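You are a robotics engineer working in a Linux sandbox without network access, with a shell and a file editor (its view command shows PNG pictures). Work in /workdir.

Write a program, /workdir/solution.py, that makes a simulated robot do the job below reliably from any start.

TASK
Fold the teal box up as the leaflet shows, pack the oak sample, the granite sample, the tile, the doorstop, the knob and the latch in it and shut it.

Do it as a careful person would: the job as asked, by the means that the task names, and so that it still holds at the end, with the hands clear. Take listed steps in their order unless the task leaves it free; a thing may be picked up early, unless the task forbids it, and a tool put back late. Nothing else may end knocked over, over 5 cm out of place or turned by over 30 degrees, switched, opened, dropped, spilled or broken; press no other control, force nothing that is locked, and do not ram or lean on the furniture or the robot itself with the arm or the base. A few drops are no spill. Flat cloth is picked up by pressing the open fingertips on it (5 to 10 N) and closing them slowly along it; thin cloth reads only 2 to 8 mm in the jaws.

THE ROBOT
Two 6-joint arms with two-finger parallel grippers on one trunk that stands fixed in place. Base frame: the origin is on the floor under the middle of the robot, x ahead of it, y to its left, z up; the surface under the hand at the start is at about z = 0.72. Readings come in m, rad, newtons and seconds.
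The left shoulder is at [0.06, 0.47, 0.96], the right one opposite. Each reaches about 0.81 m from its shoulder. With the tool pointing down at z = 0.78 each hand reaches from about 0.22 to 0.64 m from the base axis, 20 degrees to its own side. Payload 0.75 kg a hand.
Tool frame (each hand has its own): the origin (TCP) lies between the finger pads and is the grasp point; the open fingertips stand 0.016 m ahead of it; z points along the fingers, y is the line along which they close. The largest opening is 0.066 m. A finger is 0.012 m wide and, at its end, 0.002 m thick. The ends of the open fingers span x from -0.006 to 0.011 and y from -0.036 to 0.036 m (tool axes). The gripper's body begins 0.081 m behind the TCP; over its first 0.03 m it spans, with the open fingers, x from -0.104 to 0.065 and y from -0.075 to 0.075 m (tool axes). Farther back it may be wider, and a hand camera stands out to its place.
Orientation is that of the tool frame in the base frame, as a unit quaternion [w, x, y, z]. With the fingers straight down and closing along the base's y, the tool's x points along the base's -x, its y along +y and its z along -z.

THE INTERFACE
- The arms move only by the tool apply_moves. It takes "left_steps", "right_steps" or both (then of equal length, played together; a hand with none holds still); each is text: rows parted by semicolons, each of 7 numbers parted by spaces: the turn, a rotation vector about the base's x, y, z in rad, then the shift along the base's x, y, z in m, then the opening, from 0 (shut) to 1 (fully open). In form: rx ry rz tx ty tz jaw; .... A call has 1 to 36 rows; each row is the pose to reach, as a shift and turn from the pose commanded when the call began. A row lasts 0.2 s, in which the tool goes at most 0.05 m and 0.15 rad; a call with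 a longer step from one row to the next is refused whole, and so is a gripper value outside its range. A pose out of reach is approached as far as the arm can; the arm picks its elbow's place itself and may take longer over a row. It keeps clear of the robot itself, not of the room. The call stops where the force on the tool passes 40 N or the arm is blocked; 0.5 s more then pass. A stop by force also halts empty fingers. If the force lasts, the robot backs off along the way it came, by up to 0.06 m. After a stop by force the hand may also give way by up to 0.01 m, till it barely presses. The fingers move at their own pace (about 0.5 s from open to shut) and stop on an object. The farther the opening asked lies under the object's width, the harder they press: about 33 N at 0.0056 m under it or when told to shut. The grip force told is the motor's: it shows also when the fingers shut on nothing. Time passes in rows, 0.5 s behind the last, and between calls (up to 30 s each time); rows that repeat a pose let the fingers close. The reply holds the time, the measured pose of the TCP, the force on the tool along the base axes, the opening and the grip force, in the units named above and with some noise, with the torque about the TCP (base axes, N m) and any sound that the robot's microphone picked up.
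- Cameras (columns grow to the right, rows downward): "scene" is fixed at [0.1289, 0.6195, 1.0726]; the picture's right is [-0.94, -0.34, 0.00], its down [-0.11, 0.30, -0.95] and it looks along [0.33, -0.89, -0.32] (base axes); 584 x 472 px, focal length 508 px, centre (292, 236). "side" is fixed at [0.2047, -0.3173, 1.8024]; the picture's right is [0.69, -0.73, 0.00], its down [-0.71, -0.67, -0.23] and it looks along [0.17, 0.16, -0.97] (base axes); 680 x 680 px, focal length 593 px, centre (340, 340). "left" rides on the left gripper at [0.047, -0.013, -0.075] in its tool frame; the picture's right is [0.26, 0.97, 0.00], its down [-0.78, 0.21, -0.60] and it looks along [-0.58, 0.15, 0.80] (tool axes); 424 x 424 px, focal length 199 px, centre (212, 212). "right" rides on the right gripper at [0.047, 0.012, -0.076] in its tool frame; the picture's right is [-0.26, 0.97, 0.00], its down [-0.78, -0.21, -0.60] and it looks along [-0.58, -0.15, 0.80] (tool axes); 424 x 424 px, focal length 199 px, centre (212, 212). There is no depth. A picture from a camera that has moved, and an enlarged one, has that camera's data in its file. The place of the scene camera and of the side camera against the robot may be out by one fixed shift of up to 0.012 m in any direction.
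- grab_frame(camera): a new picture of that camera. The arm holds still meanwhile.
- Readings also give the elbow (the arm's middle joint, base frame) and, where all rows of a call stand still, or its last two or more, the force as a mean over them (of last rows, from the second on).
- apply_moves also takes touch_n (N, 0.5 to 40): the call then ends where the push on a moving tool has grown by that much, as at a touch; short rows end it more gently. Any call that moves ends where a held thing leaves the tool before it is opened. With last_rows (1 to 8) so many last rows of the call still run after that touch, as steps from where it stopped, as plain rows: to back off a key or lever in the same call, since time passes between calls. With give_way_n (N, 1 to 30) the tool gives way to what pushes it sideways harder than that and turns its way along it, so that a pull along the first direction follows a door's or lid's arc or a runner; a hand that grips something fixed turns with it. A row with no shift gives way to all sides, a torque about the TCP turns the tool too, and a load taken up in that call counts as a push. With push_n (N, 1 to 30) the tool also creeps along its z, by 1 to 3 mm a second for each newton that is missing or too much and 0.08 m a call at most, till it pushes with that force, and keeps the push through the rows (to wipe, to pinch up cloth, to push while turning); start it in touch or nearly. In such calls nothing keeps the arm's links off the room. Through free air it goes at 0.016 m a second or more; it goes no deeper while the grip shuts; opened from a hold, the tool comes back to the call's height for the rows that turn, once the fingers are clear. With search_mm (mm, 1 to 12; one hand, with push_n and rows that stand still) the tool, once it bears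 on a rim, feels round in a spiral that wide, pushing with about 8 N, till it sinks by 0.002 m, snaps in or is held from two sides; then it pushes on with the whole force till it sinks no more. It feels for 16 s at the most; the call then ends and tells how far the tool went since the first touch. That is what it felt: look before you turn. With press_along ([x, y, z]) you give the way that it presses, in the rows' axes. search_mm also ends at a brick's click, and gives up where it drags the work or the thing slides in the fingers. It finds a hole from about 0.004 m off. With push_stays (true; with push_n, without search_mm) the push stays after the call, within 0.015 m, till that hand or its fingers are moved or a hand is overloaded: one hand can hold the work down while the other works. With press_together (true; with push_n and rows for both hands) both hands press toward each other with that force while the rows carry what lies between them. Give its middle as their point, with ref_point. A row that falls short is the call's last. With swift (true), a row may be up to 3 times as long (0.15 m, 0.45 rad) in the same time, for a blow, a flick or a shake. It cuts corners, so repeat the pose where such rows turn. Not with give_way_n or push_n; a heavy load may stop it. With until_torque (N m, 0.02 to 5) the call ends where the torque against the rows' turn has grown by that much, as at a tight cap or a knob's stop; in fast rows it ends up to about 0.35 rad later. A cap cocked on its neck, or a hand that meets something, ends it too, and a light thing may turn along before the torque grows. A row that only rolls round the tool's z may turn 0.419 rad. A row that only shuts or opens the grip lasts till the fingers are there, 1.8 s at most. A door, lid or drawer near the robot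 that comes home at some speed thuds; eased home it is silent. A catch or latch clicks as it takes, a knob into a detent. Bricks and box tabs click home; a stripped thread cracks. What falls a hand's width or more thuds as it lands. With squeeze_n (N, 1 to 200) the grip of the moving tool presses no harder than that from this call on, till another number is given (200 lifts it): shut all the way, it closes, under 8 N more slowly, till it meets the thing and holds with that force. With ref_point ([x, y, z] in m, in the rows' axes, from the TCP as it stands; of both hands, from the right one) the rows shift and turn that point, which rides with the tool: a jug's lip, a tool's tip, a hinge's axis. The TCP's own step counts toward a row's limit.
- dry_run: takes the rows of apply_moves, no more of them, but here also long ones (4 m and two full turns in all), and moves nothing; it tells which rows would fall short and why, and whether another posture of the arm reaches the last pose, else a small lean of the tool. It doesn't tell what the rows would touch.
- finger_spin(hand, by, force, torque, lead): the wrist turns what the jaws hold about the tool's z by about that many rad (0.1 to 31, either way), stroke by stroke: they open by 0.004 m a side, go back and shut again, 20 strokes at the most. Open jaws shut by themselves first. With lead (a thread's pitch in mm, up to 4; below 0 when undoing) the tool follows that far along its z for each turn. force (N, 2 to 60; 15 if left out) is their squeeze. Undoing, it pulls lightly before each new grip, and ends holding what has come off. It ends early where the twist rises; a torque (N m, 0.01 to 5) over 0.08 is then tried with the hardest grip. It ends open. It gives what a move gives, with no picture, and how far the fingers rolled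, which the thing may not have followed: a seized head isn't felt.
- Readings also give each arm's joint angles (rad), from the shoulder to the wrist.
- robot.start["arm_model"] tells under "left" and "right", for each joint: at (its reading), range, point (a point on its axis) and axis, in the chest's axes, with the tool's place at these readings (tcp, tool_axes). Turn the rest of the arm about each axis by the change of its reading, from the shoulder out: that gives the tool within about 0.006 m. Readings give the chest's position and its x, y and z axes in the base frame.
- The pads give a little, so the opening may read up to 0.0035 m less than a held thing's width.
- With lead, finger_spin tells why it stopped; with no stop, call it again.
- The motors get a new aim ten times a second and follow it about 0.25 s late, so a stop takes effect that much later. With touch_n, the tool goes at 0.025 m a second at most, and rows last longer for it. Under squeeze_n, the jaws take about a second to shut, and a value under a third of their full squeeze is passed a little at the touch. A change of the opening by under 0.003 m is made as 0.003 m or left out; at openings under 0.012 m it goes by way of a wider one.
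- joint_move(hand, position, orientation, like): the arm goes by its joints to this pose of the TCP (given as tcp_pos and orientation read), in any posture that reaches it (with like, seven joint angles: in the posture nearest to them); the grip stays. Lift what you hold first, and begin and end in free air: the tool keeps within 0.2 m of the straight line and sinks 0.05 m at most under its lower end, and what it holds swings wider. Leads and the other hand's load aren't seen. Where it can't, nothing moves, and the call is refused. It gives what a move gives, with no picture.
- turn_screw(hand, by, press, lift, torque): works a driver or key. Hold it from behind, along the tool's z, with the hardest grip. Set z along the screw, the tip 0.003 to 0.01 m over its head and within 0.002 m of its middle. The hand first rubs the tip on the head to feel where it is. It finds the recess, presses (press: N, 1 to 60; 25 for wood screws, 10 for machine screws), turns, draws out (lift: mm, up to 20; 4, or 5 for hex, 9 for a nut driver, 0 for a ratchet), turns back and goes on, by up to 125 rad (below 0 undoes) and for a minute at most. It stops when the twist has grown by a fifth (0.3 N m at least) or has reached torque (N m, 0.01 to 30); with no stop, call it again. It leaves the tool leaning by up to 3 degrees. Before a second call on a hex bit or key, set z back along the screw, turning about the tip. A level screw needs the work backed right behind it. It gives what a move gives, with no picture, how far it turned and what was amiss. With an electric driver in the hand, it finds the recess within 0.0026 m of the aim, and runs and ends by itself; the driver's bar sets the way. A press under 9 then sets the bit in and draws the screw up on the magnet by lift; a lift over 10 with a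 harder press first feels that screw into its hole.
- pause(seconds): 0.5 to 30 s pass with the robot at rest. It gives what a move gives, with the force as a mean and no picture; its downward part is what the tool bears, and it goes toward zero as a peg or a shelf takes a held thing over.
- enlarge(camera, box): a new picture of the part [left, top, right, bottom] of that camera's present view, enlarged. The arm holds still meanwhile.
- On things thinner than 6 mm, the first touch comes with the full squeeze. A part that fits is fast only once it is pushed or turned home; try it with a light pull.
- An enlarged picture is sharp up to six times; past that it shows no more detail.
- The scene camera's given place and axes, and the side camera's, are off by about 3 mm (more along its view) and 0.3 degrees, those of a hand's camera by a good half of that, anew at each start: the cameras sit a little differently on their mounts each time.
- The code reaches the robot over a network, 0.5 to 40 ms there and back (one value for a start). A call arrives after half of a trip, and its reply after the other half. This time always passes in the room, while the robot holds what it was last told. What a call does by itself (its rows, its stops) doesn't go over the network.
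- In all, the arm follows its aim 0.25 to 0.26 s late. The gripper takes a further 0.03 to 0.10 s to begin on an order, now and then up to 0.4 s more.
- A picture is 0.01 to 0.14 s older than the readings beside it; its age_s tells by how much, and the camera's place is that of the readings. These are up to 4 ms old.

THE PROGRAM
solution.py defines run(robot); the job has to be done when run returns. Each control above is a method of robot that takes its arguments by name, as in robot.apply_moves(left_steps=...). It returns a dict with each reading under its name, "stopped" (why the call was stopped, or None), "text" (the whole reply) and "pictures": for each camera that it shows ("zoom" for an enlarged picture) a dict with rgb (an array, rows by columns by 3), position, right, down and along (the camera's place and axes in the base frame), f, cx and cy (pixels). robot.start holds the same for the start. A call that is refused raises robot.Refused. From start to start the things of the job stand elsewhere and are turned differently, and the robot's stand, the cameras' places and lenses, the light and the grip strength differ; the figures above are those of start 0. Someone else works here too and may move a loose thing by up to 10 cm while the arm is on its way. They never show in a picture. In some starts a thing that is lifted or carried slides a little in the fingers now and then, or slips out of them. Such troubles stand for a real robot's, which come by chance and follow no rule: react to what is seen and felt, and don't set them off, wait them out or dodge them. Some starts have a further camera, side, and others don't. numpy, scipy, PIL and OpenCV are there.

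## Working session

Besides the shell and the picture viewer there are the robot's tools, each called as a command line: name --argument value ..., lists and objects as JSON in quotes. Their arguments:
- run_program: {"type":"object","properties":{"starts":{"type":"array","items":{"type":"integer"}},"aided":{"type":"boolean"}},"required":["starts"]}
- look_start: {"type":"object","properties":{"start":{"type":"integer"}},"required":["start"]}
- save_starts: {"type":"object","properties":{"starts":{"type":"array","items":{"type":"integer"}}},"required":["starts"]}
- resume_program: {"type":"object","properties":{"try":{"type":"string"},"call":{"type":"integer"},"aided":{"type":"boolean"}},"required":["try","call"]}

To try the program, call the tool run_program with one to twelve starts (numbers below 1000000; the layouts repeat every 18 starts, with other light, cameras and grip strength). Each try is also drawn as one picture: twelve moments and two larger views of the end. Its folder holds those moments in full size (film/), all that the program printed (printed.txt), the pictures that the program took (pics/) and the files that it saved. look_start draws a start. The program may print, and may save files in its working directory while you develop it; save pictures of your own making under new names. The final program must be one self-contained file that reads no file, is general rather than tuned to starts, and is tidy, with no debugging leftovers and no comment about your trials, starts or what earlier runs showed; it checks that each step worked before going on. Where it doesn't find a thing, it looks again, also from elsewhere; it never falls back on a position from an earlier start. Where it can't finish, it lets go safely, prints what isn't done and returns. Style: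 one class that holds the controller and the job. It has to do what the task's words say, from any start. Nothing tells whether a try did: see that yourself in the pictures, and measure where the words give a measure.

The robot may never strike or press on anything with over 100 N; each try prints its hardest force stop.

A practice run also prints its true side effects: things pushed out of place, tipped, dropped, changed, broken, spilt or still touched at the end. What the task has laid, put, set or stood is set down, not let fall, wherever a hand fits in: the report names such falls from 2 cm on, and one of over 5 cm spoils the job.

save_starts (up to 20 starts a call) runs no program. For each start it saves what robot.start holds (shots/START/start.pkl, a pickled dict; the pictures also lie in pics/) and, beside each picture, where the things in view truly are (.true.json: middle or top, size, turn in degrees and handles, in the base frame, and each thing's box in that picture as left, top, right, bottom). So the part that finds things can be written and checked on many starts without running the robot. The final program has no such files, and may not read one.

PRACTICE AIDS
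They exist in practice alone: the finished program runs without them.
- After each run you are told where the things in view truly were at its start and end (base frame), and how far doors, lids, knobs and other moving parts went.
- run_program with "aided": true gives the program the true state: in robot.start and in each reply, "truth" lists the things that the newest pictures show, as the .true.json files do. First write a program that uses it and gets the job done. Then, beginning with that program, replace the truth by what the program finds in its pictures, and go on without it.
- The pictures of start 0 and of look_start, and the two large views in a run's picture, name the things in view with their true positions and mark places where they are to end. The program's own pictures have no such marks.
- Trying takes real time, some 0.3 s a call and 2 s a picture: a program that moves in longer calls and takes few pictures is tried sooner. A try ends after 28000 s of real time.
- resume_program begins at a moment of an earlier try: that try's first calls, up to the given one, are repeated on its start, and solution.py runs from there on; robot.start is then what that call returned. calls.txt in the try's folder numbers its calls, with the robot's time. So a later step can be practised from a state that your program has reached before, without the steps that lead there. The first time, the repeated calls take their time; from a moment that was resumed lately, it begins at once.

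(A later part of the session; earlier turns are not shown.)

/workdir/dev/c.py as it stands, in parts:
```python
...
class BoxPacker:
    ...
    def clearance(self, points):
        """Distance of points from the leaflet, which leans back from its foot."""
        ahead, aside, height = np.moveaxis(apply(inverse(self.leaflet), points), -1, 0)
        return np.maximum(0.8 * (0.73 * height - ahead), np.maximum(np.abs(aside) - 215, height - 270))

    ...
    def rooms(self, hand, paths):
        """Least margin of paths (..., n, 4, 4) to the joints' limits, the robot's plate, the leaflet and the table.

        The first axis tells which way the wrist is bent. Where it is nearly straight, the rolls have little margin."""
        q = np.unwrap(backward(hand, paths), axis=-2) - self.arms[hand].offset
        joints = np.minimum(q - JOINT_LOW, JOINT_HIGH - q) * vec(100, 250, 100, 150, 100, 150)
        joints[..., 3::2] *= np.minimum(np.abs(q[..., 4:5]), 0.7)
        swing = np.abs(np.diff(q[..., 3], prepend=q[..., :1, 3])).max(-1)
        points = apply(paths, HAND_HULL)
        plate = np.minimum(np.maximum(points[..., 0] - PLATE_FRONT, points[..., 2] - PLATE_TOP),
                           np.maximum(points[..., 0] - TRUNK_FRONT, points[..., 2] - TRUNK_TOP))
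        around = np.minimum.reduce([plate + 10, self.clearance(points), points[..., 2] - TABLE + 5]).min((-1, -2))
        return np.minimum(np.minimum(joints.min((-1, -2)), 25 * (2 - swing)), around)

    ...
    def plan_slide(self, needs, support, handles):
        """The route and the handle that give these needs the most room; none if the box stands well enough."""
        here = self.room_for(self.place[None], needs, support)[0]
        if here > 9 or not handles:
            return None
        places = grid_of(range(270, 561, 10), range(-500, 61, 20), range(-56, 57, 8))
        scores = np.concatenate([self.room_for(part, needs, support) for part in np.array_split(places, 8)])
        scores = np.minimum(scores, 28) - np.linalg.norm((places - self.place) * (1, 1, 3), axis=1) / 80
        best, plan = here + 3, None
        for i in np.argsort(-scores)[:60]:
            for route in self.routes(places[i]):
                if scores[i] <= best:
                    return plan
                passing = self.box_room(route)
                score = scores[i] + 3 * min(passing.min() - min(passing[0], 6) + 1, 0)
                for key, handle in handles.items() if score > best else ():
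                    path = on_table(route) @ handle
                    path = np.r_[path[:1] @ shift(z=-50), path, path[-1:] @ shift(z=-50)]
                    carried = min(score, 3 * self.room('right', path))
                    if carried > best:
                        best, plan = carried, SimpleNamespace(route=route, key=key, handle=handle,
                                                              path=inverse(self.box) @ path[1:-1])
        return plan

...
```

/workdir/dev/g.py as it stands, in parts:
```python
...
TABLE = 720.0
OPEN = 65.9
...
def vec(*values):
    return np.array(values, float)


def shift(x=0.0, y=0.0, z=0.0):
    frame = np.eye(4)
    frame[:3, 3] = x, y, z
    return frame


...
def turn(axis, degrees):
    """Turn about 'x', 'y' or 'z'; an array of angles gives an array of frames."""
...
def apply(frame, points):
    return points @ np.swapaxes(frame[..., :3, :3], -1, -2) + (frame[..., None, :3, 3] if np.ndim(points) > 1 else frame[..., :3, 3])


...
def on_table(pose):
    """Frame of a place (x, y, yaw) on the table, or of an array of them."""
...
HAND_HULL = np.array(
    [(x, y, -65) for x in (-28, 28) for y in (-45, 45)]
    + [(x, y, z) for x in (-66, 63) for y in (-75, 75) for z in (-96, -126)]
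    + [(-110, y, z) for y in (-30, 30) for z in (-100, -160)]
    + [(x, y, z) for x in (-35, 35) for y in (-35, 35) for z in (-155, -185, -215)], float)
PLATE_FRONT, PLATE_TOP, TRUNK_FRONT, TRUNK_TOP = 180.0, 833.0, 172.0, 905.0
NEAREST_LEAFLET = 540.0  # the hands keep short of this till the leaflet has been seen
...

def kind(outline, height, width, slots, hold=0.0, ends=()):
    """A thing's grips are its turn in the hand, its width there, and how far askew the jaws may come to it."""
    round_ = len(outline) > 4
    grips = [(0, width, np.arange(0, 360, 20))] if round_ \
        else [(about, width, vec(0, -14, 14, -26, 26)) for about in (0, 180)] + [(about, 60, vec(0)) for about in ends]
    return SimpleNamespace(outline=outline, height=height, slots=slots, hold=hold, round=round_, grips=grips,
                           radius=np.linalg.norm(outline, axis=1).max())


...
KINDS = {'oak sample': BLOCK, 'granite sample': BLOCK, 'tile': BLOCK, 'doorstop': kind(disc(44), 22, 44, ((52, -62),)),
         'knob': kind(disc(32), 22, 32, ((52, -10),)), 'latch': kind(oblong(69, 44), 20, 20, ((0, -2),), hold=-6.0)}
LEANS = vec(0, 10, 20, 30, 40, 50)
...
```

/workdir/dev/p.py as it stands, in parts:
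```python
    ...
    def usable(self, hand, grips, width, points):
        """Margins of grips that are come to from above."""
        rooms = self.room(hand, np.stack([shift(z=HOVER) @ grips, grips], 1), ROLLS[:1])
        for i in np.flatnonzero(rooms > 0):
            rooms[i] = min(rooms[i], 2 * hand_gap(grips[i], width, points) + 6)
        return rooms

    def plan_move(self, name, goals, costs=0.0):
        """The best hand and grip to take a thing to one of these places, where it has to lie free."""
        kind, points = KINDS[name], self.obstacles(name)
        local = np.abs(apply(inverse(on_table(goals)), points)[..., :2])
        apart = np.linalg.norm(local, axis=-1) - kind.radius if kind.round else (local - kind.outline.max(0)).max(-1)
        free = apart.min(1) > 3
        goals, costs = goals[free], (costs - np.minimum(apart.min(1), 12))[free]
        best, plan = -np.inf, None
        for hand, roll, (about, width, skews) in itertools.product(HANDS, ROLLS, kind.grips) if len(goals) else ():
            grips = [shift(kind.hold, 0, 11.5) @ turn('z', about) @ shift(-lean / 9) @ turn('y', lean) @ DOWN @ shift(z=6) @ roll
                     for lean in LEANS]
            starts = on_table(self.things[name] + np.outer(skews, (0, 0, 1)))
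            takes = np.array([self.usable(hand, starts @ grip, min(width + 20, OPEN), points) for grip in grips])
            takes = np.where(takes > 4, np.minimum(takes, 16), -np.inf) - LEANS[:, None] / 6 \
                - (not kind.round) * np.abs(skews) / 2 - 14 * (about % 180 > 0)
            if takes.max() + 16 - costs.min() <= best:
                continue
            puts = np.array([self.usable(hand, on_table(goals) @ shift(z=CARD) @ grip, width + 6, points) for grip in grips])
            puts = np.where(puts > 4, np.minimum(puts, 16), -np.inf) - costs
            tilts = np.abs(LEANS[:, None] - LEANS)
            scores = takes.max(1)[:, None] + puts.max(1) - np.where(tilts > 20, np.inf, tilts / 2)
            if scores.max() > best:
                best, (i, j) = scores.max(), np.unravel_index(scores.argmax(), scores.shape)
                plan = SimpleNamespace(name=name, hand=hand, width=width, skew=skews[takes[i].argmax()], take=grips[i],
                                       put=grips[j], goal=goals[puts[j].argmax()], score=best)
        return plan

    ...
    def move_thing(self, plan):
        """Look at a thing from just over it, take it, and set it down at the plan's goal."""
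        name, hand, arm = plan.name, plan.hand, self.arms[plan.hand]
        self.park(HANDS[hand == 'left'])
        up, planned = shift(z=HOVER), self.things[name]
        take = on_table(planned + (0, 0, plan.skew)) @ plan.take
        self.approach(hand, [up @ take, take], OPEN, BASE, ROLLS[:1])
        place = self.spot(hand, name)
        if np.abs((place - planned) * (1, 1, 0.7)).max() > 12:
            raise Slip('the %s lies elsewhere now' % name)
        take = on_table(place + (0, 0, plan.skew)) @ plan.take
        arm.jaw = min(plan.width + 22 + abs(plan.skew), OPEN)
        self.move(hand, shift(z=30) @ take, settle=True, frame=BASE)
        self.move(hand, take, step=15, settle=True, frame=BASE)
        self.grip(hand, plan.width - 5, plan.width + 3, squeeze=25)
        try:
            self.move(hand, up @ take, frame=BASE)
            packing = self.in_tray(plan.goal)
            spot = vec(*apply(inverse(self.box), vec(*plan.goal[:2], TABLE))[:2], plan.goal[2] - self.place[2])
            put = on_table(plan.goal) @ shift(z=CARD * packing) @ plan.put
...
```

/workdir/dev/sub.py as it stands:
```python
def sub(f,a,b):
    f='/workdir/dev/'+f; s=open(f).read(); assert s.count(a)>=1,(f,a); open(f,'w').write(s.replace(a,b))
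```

```bash
cd /workdir/dev && python3 - <<'E'
from sub import sub
sub('g.py',"PLATE_FRONT, PLATE_TOP, TRUNK_FRONT, TRUNK_TOP = 180.0, 833.0, 172.0, 905.0","""OPEN_HULL = np.r_[HAND_HULL, [(0, side * (38 + 0.36 * back), -back) for side in (-1, 1) for back in (25, 45, 65, 85)]]
PLATE_FRONT, PLATE_TOP = 180.0, 833.0""")
sub('c.py',"""        points = apply(paths, HAND_HULL)
        plate = np.minimum(np.maximum(points[..., 0] - PLATE_FRONT, points[..., 2] - PLATE_TOP),
                           np.maximum(points[..., 0] - TRUNK_FRONT, points[..., 2] - TRUNK_TOP))
        around = np.minimum.reduce([plate + 10, self.clearance(points), points[..., 2] - TABLE + 5]).min((-1, -2))
""","""        x, _, z = np.moveaxis(apply(paths, OPEN_HULL), -1, 0)
        points = apply(paths, HAND_HULL)
        around = np.minimum(np.maximum(x - PLATE_FRONT, z - PLATE_TOP).min((-1, -2)) + 8,
                            np.minimum(self.clearance(points), points[..., 2] - TABLE + 5).min((-1, -2)))
""")
sub('c.py',"range(-500, 61, 20)","range(-680, 61, 20)")
sub('g.py',"def kind(outline, height, width, slots, hold=0.0, ends=()):","def kind(outline, height, width, slots, hold=0.0, ends=(), skews=(14, 26)):")
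sub('g.py',"vec(0, -14, 14, -26, 26)","np.r_[0, skews, np.negative(skews)]")
sub('g.py',"((0, -2),), hold=-6.0)","((0, -2),), hold=-8.0, skews=(14, 26, 38, 48))")
sub('p.py',"takes = np.array([self.usable(hand, starts @ grip, min(width + 20, OPEN), points) for grip in grips])","takes = np.array([self.usable(hand, starts @ grip, min(width + 24, OPEN), points) for grip in grips])")
sub('p.py',"""            starts = on_table(self.things[name] + np.outer(skews, (0, 0, 1)))
""","""            starts = on_table(self.things[name]) @ shift(kind.hold) @ turn('z', skews) @ shift(-kind.hold)
""")
sub('p.py',"""        take = on_table(planned + (0, 0, plan.skew)) @ plan.take
""","""        take = on_table(planned) @ plan.take
""")
sub('p.py',"take = on_table(place + (0, 0, plan.skew)) @ plan.take","take = on_table(place) @ plan.take")
sub('p.py',"""                plan = SimpleNamespace(name=name, hand=hand, width=width, skew=skews[takes[i].argmax()], take=grips[i],
                                       put=grips[j], goal=goals[puts[j].argmax()], score=best)""","""                k = takes[i].argmax()
                plan = SimpleNamespace(name=name, hand=hand, width=width, skew=skews[k], take=askew[k] @ grips[i],
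                                       put=grips[j], goal=goals[puts[j].argmax()], score=best)""")
sub('p.py',"""            starts = on_table(self.things[name]) @ shift(kind.hold) @ turn('z', skews) @ shift(-kind.hold)
""","""            askew = shift(kind.hold) @ turn('z', skews) @ shift(-kind.hold)
            starts = on_table(self.things[name]) @ askew
""")
sub('p.py',"arm.jaw = min(plan.width + 22 + abs(plan.skew), OPEN)","arm.jaw = min(plan.width + 22 + abs(plan.skew) / 2, OPEN)")
E
./dry; grep -E "^(0|10|2|4|15) " /tmp/dry.txt | cut -c1-420
```

```text
0 slides 6 calls 352 rows 2670 13s
1 slides 7 rollI[43,-16,-24]!5 calls 382 rows 2815 23s
2 slides 8 turnEf-[37,-32,8]!4 rollI[31,-22,-16]!-5{l2:roll_in, calls 374 rows 2810 23s
3 slides 9 calls 382 rows 2703 17s
4 slides 7 stanSs+!3 stanSs-!3 calls 371 rows 2747 14s
5 slides 8 calls 370 rows 2653 15s
6 slides 7 calls 363 rows 2672 15s
7 slides 8 calls 373 rows 2653 16s
8 slides 8 stanSs-!3 calls 388 rows 2699 14s
9 slides 7 calls 363 rows 2694 13s
10 slides 7 calls 362 rows 2692 12s
11 slides 7 calls 370 rows 2694 12s
12 slides 6 calls 361 rows 2690 12s
13 slides 7 calls 370 rows 2632 14s
14 slides 10 stanSs-!7 pack[34,-4,0]!4 calls 399 rows 2792 19s
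15 slides 9 pack[42,4,8]!4 calls 385 rows 2814 18s
16 slides 7 calls 363 rows 2717 15s
17 slides 7 rollI[38,-18,-8]!5 calls 363 rows 2668 20s
0 tip_Ef+ raisSf+[39,-30,-16] stanSs+ tip_Ef- raisSf-[45,-32,0] stanSs- turnEf-[41,-30,16] turnEf+ starF raisF curlR rollI[31,-8,0] starB oak:l l0/0 k0 doo:r l20/20 k0 gra:l l0/0 k0 kno:r l20/20 k0 til:l l20/20 k0 lat:l l30/30 k-48 pack[35,-2,8] bendWw+ bendWw- bendT swinL[35,-8,24] | calls 352 rows 2670 13s
2 tip_Eb+ raisSb+[33,-50,16] stanSs+ tip_Eb-[39,-50,16] raisSb-[42,-64,48] stanSs- turnEf-[37,-32,8]!4 turnEf+ starF raisF curlR rollI[31,-22,-16]!-5{l2:roll_in, l2:rub} starB[33,-26,-16] lat:r l0/0 k0 doo:r l20/20 k0 kno:r l40/40 k0 oak:r l20/20 k0 til:r l20/10 k0 gra:l l0/0 k0 pack[34,-4,8] bendWw+[40,-20,0] bendWw- bendT swinL | calls 374 rows 2810 23s
4 tip_Eb+ raisSb+ stanSs+!3 tip_Ef-[38,-44,0] raisSf-[43,-64,16] stanSs-!3 turnEf-[37,-28,0] turnEf+ starF raisF[33,-32,0] curlR rollI[32,-18,-8] starB lat:r l0/0 k0 kno:r l30/30 k0 doo:r l40/40 k0 til:l l20/20 k0 gra:r l10/10 k0 oak:r l30/20 k-14 pack[34,-4,8] bendWw+[39,-22,0] bendWw- bendT swinL | calls 371 rows 2747 14s
10 tip_Eb+ raisSb+[40,-26,-24] stanSs+ tip_Ef- raisSf-[45,-32,0] stanSs- turnEf-[39,-24,0] turnEf+ starF raisF[36,-28,16] curlR rollI[31,-16,0] starB doo:r l20/20 k0 oak:l l10/10 k0 gra:l l0/0 k0 pack[34,-4,8] kno:l l10/10 k0 til:l l10/10 k0 lat:l l50/30 k-48 bendWw+ bendWw- bendT swinL[34,-10,8] | calls 362 rows 2692 12s
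15 tip_Ef+ raisSf+[29,-26,0] stanSs+ tip_Ef-[39,-46,-16] raisSf-[46,-52,16] stanSs- turnEf-[38,-32,16] turnEf+[33,-32,0] starF raisF curlR rollI[32,-18,-16] starB lat:r l0/0 k0 doo:r l20/20 k0 til:r l0/0 k0 kno:r l40/40 k0 gra:l l10/10 k-26 pack[42,4,8]!4 oak:l l30/30 k14 bendWw+[40,4,0] bendWw- bendT swinL[36,-8,24] | calls 385 rows 2814 18s
```

```bash
cd /workdir; ls; ls dev; wc -l dev/*.py; cat dev/mk
```

```text
__pycache__
dev
m.png
pics
runs
shots
solution.py
start0
v
c.py
dry
dv.py
fake.py
fl
g.py
i.py
j.py
l.py
last
lay.py
layouts.pkl
mk
mont.py
o.py
old
p.py
r.py
s.py
show.py
sub.py
t1.py
t2.py
v.py
w.py
ws.py
x_probe.py
   360 dev/c.py
   100 dev/dv.py
    56 dev/fake.py
   286 dev/g.py
   144 dev/i.py
   251 dev/j.py
   169 dev/l.py
    19 dev/lay.py
    12 dev/mont.py
    19 dev/o.py
   135 dev/p.py
     4 dev/r.py
   156 dev/s.py
    14 dev/show.py
     2 dev/sub.py
    18 dev/t1.py
    38 dev/t2.py
   192 dev/v.py
   129 dev/w.py
    22 dev/ws.py
    22 dev/x_probe.py
  2148 total
#!/bin/bash
# mk final | mk dev [stop-steps] [run-number call]
cd /workdir/dev; CORE="g.py v.py w.py i.py c.py l.py j.py p.py s.py"
if [ "$1" = final ]; then cat $CORE r.py > ../solution.py
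else cat $CORE dv.py > ../solution.py; echo "STOP='$2'" >> ../solution.py
  if [ -n "$3" ]; then echo "STATE='$(cat $(ls -d ../runs/$3* | head -1)/state_$4.txt)'" >> ../solution.py; else echo "STATE=None" >> ../solution.py; fi
fi
python3 -m py_compile ../solution.py
```

```bash
cd /workdir/dev; cat g.py
```

```text
import collections
import contextlib
import itertools
from types import SimpleNamespace

import cv2
import numpy as np
from scipy.spatial.transform import Rotation

# Lengths are in mm and angles in degrees; joint angles alone are in radians.
HANDS = ('left', 'right')
TABLE = 720.0
OPEN = 65.9
BASE = np.eye(4)


def vec(*values):
    return np.array(values, float)


def shift(x=0.0, y=0.0, z=0.0):
    frame = np.eye(4)
    frame[:3, 3] = x, y, z
    return frame


def spin(rotvec):
    frame = np.eye(4)
    frame[:3, :3] = Rotation.from_rotvec(rotvec).as_matrix()
    return frame


def turn(axis, degrees):
    """Turn about 'x', 'y' or 'z'; an array of angles gives an array of frames."""
    angle = np.radians(degrees)
    i, j = {'x': (1, 2), 'y': (2, 0), 'z': (0, 1)}[axis]
    frame = np.zeros(np.shape(angle) + (4, 4)) + np.eye(4)
    frame[..., i, i] = frame[..., j, j] = np.cos(angle)
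    frame[..., j, i] = np.sin(angle)
    frame[..., i, j] = -np.sin(angle)
    return frame


def inverse(frame):
    return np.linalg.inv(frame)


def apply(frame, points):
    return points @ np.swapaxes(frame[..., :3, :3], -1, -2) + (frame[..., None, :3, 3] if np.ndim(points) > 1 else frame[..., :3, 3])


def turn_between(a, b):
    return Rotation.from_matrix(b[:3, :3] @ a[:3, :3].T).as_rotvec()


def gap(a, b):
    """Distance and angle between two frames."""
    return np.linalg.norm(b[:3, 3] - a[:3, 3]), np.degrees(np.linalg.norm(turn_between(a, b)))


def blend(a, b, share):
    frame = spin(share * turn_between(a, b)) @ a
    frame[:3, 3] = a[:3, 3] + share * (b[:3, 3] - a[:3, 3])
    return frame


def sweep(first, last, step=10.0):
    return np.linspace(first, last, int(np.ceil(abs(last - first) / step)) + 1)


def grid_of(*ranges):
    return np.array(list(itertools.product(*ranges)), float)


def on_table(pose):
    """Frame of a place (x, y, yaw) on the table, or of an array of them."""
    pose = np.asarray(pose, float)
    frame = turn('z', pose[..., 2])
    frame[..., :2, 3] = pose[..., :2]
    frame[..., 2, 3] = TABLE
    return frame


# ---------------------------------------------------------------- the arms
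# A hand's frame has the tool's axes and lies midway between the fingertips.
SHOULDER = {'left': vec(60, 470, 960), 'right': vec(60, -470, 960)}
JOINT_SIGN = {'left': vec(-1, 1, 1, -1, 1, -1), 'right': np.ones(6)}
JOINT_AXES = 'zyyzyz'
LINKS = ((0, 0, 0), (59.5, 0, 300), (0, 0, 300), (0, 0, 0), (0, 0, 0), (0, 0, 199.8))
JOINT_LOW = vec(-3.05, -1.81, 0.30, -3.05, -1.83, -3.05)
JOINT_HIGH = vec(3.05, 1.22, 3.10, 3.05, 2.19, 3.05)
JOINT_STIFFNESS = vec(150, 300, 230, 25, 170, 15) * 1000  # N mm per rad
TIPS = shift(2, 0, 15)
DOWN = turn('y', 180)
ROLLS = (np.eye(4), turn('z', 180))
HAND_HULL = np.array(
    [(x, y, -65) for x in (-28, 28) for y in (-45, 45)]
    + [(x, y, z) for x in (-66, 63) for y in (-75, 75) for z in (-96, -126)]
    + [(-110, y, z) for y in (-30, 30) for z in (-100, -160)]
    + [(x, y, z) for x in (-35, 35) for y in (-35, 35) for z in (-155, -185, -215)], float)
OPEN_HULL = np.r_[HAND_HULL, [(0, side * (38 + 0.36 * back), -back) for side in (-1, 1) for back in (25, 45, 65, 85)]]
PLATE_FRONT, PLATE_TOP = 180.0, 833.0
NEAREST_LEAFLET = 540.0  # the hands keep short of this till the leaflet has been seen


def hand_gap(frames, width, points):
    """For each hand frame, how far the nearest of these points stays from the hand."""
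    x, y, z = np.moveaxis(apply(inverse(frames), points), -1, 0)
    y, back = np.abs(y), -z
    finger = np.maximum.reduce([np.abs(x) - 7 - 0.31 * back, y - width / 2 - 2 - 0.36 * back,
                                width / 2 + 0.07 * back - y, z, back - 96])
    rail = np.maximum.reduce([np.abs(x) - 65, y - 75, 96 - back, back - 128])
    wrist = np.maximum.reduce([np.abs(x + 25) - 85, y - 35, 96 - back, back - 240])
    return np.minimum(finger, np.minimum(rail, wrist)).min(-1)


def chain(hand, q):
    """Frames of the six joints and, last, of the hand."""
    frame, frames = shift(*SHOULDER[hand]), []
    for axis, angle, link in zip(JOINT_AXES, np.degrees(q), LINKS):
        frame = frame @ turn(axis, angle)
        frames.append(frame)
        frame = frame @ shift(*link)
    return np.array(frames + [frame @ TIPS])


def forward(hand, q):
    return chain(hand, q)[-1]


def backward(hand, frames):
    """Joint angles for hand frames, in both postures of the wrist (first axis)."""
    wrist = (frames @ inverse(shift(*LINKS[5]) @ TIPS))[..., :3, 3] - SHOULDER[hand]
    out, up = np.hypot(wrist[..., 0], wrist[..., 1]), wrist[..., 2]
    upper, lower, crook = np.hypot(59.5, 300), 300.0, np.arctan2(59.5, 300)
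    bend = np.arccos(np.clip((out ** 2 + up ** 2 - upper ** 2 - lower ** 2) / (2 * upper * lower), -1, 1))
    q1 = np.arctan2(wrist[..., 1], wrist[..., 0])
    q2 = np.arctan2(out, up) - np.arctan2(lower * np.sin(bend), upper + lower * np.cos(bend)) - crook
    q3 = bend + crook
    m = turn('y', -np.degrees(q2 + q3)) @ turn('z', -np.degrees(q1)) @ frames
    q4, q6 = np.arctan2(m[..., 1, 2], m[..., 0, 2]), np.arctan2(m[..., 2, 1], -m[..., 2, 0])
    q5 = np.arccos(np.clip(m[..., 2, 2], -1, 1))
    return np.stack([np.stack([q1, q2, q3, q4, q5, q6], -1),
                     np.stack([q1, q2, q3, q4 - np.copysign(np.pi, q4), -q5, q6 - np.copysign(np.pi, q6)], -1)])


def follow(hand, frame, like):
    """Joint angles for a frame near the posture `like`, with the wrist bent the same way."""
    return like + (backward(hand, frame)[int(like[4] < 0)] - like + np.pi) % (2 * np.pi) - np.pi


def joint_rates(hand, q):
    """For each joint, how the fingertips shift and the hand turns with it."""
    frames = chain(hand, q)
    axes = np.array([frame[:3, 'xyz'.index(axis)] for frame, axis in zip(frames, JOINT_AXES)])
    return np.c_[np.cross(axes, frames[6, :3, 3] - frames[:6, :3, 3]), axes]


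def lowest(hand, q):
    frame = forward(hand, q)
    return min(frame[2, 3], apply(frame, HAND_HULL)[:, 2].min()) - TABLE


def lift(hand, q, height):
    """Postures by which a hand goes about straight up, till no part of it is lower than this over the table."""
    path = [q]
    while len(path) < 14 and lowest(hand, q) < height:
        rates = joint_rates(hand, q) * vec(1, 1, 1, 150, 150, 150)
        q = q + np.linalg.solve(rates @ rates.T + 500 * np.eye(6), rates[:, 2] * 22)
        path.append(q := np.clip(q, JOINT_LOW + 0.04, JOINT_HIGH - 0.04))


# ---------------------------------------------------------------- the box
# Its frame lies on the table under the middle of the floor; y points to the front wall.
CARD = 3.0


def make_panels():
    """Each panel's parent, its hinge (x outward, z up) and its outline, all in the flat blank."""
    def whole(half):
        return half + [(-x, y) for x, y in half[::-1]]

    def hinge(x, y, heading):
        return shift(x, y, CARD / 2) @ turn('z', heading)

    panels = {
        'floor': (None, np.eye(4), whole([(96.5, -101.5), (96.5, 101.5)])),
        'front': ('floor', hinge(0, 101.5, 90), whole([(96.5, 101.5), (98, 107), (98, 150.5)])),
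        'rim': ('front', hinge(0, 150.5, 90), whole([(93.8, 150.5), (93.8, 157.3)])),
        'inner': ('rim', hinge(0, 157.3, 90),
                  whole([(93.8, 157.3), (91, 203.5), (71, 203.5), (69, 206.3), (38, 206.3), (36, 203.5)])),
        'back': ('floor', hinge(0, -101.5, -90), whole([(96.3, -151), (96.3, -101.5)])),
        'lid': ('back', hinge(0, -151, -90), whole([(92.5, -344), (92.5, -151)])),
        'tuck': ('lid', hinge(0, -343, -90), whole([(75.5, -385), (86, -343)]))}
    for mark, k in (('+', 1), ('-', -1)):
        def half(outline):
            return [(k * x, y) for x, y in outline[::k]]
        panels['side' + mark] = ('floor', hinge(k * 96.5, 0, 90 - 90 * k),
                                 half([(96.5, -99), (145.5, -99), (145.5, 99), (96.5, 99)]))
        panels['front ear' + mark] = ('side' + mark, hinge(k * 122, 98.2, 90),
                                      half([(100, 98.2), (143.7, 98.2), (143.7, 136.5), (134.5, 157), (100, 157)]))
        panels['back ear' + mark] = ('side' + mark, hinge(k * 122, -98.2, -90),
                                     half([(100, -155), (134.3, -155), (143.5, -135.5), (143.5, -98.2), (100, -98.2)]))
        panels['wing' + mark] = ('lid', hinge(k * 91, -255, 90 - 90 * k),
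                                 half([(91, -337.5), (133, -321.5), (133, -202), (122, -181), (114, -170.5),
                                       (107, -164), (100, -160), (91, -157.5)]))
    return {name: SimpleNamespace(parent=parent, hinge=frame, unhinge=inverse(frame), outline=np.array(outline, float))
            for name, (parent, frame, outline) in panels.items()}


PANELS = make_panels()
EARS = ('front ear-', 'back ear-', 'front ear+', 'back ear+')
SIDES, WINGS = ('side-', 'side+'), ('wing+', 'wing-')
TIPPED = 15.0  # an ear that stands this far off the table can be held by its edges
RAISED = 14.0  # a wall that stands this far off the table can be held by its faces
LOCKED = {'front': 89.5, 'rim': 81, 'inner': 98, 'side+': 89, 'side-': 89}
SHUT = {'back': 90, 'lid': 92, 'tuck': 87, 'wing+': 88, 'wing-': 88}
# Rolling the front wall in: the outer fingertip's y and z, the hand's lean, its opening and its push.
ROLLING = ((190, 35, 55, 50, 0), (125, 33, 55, 50, 0), (105.5, 39.3, 55, 50, (0, -3, 0)), (105.5, 39.3, 35, 47, (0, -2, -2)),
           (105.5, 39.3, 15, 47, 4), (105, 28, 10, 44, 5), (105, 20, 8, 39, 5), (104, 14, 5, 30, 4), (103.5, 16, 3, 21, 0),
           (103, 21, 0, 12, 0))
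# Swinging the lid over: the bends of the back wall and the lid, where the fingertip pushes, and from which angle.
SWINGING = ((8, 0, 215, 50), (8, 0, 165, 50), (25, 0, 165, 50), (50, 0, 165, 55), (70, 0, 165, 60), (90, 0, 165, 65),
            (90, 20, 165, 65), (90, 35, 165, 65), (90, 50, 165, 65), (90, 60, 165, 65), (90, 66, 165, 66))
# Tucking in: the lid's bend (beyond its rest, and at least), the fingertip's place on it, the lean, and the gap.
FORK = 45.0
FORKING = ((0, 0, 182, 35, 40), (1, 0, 182, 35, 1), (3, 0, 149, 35, 1), (0, 75, 149, 35, 1), (0, 81, 149, 35, 1),
           (0, 82, 152, 20, 1), (0, 86, 160, 0, 1), (0, 90, 165, -5, 1))


def folded(bends):
    """For each panel, the frame that takes its flat outline to where these bends put it."""
    frames = {}
    for name, panel in PANELS.items():
        own = panel.hinge @ turn('y', -bends.get(name, 0.0)) @ panel.unhinge
        frames[name] = frames[panel.parent] @ own if panel.parent else own
    return frames


def crease(name, bends):
    """Frame of a panel's hinge, fixed to its parent."""
    return folded(bends)[PANELS[name].parent] @ PANELS[name].hinge


def facing(hinge, angle, out, along=0.0, off=0.0):
    """Hand that points at a hinge from `angle`, its tips `out` from it and `off` to the outer side."""
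    return hinge @ turn('y', -angle) @ shift(out, along, -off) @ turn('y', -90) @ turn('z', 90)


def along_outline(outline, step, height):
    edges = [np.linspace(a, b, int(np.linalg.norm(b - a) / step) + 1, endpoint=False)
             for a, b in zip(outline, np.roll(outline, -1, 0))]
    return np.insert(np.concatenate(edges), 2, height, axis=1)


def rim_points(bends, step=20.0):
    """Points all round every panel, in the box's frame."""
    return np.concatenate([apply(frame, along_outline(PANELS[name].outline, step, CARD / 2))
                           for name, frame in folded(bends).items()])


# ---------------------------------------------------------------- the things to pack
def oblong(length, width, middle=0.0):
    return np.array([(middle + x * length / 2, y * width / 2) for x, y in ((-1, -1), (1, -1), (1, 1), (-1, 1))])


def disc(diameter):
    angles = np.radians(np.arange(0, 360, 20))
    return diameter / 2 * np.c_[np.cos(angles), np.sin(angles)]


def kind(outline, height, width, slots, hold=0.0, ends=(), skews=(14, 26)):
    """A thing's grips are its turn in the hand, its width there, and how far askew the jaws may come to it."""
    round_ = len(outline) > 4
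    grips = [(0, width, np.arange(0, 360, 20))] if round_ \
        else [(about, width, np.r_[0, skews, np.negative(skews)]) for about in (0, 180)] + [(about, 60, vec(0)) for about in ends]
    return SimpleNamespace(outline=outline, height=height, slots=slots, hold=hold, round=round_, grips=grips,
                           radius=np.linalg.norm(outline, axis=1).max())


BLOCK = kind(oblong(60, 42), 18, 42, ((-50, 50), (-50, -54), (50, 50)), ends=(90, 270))
KINDS = {'oak sample': BLOCK, 'granite sample': BLOCK, 'tile': BLOCK, 'doorstop': kind(disc(44), 22, 44, ((52, -62),)),
         'knob': kind(disc(32), 22, 32, ((52, -10),)), 'latch': kind(oblong(69, 44), 20, 20, ((0, -2),), hold=-8.0, skews=(14, 26, 38, 48))}
LEANS = vec(0, 10, 20, 30, 40, 50)
HOVER = 70.0
```

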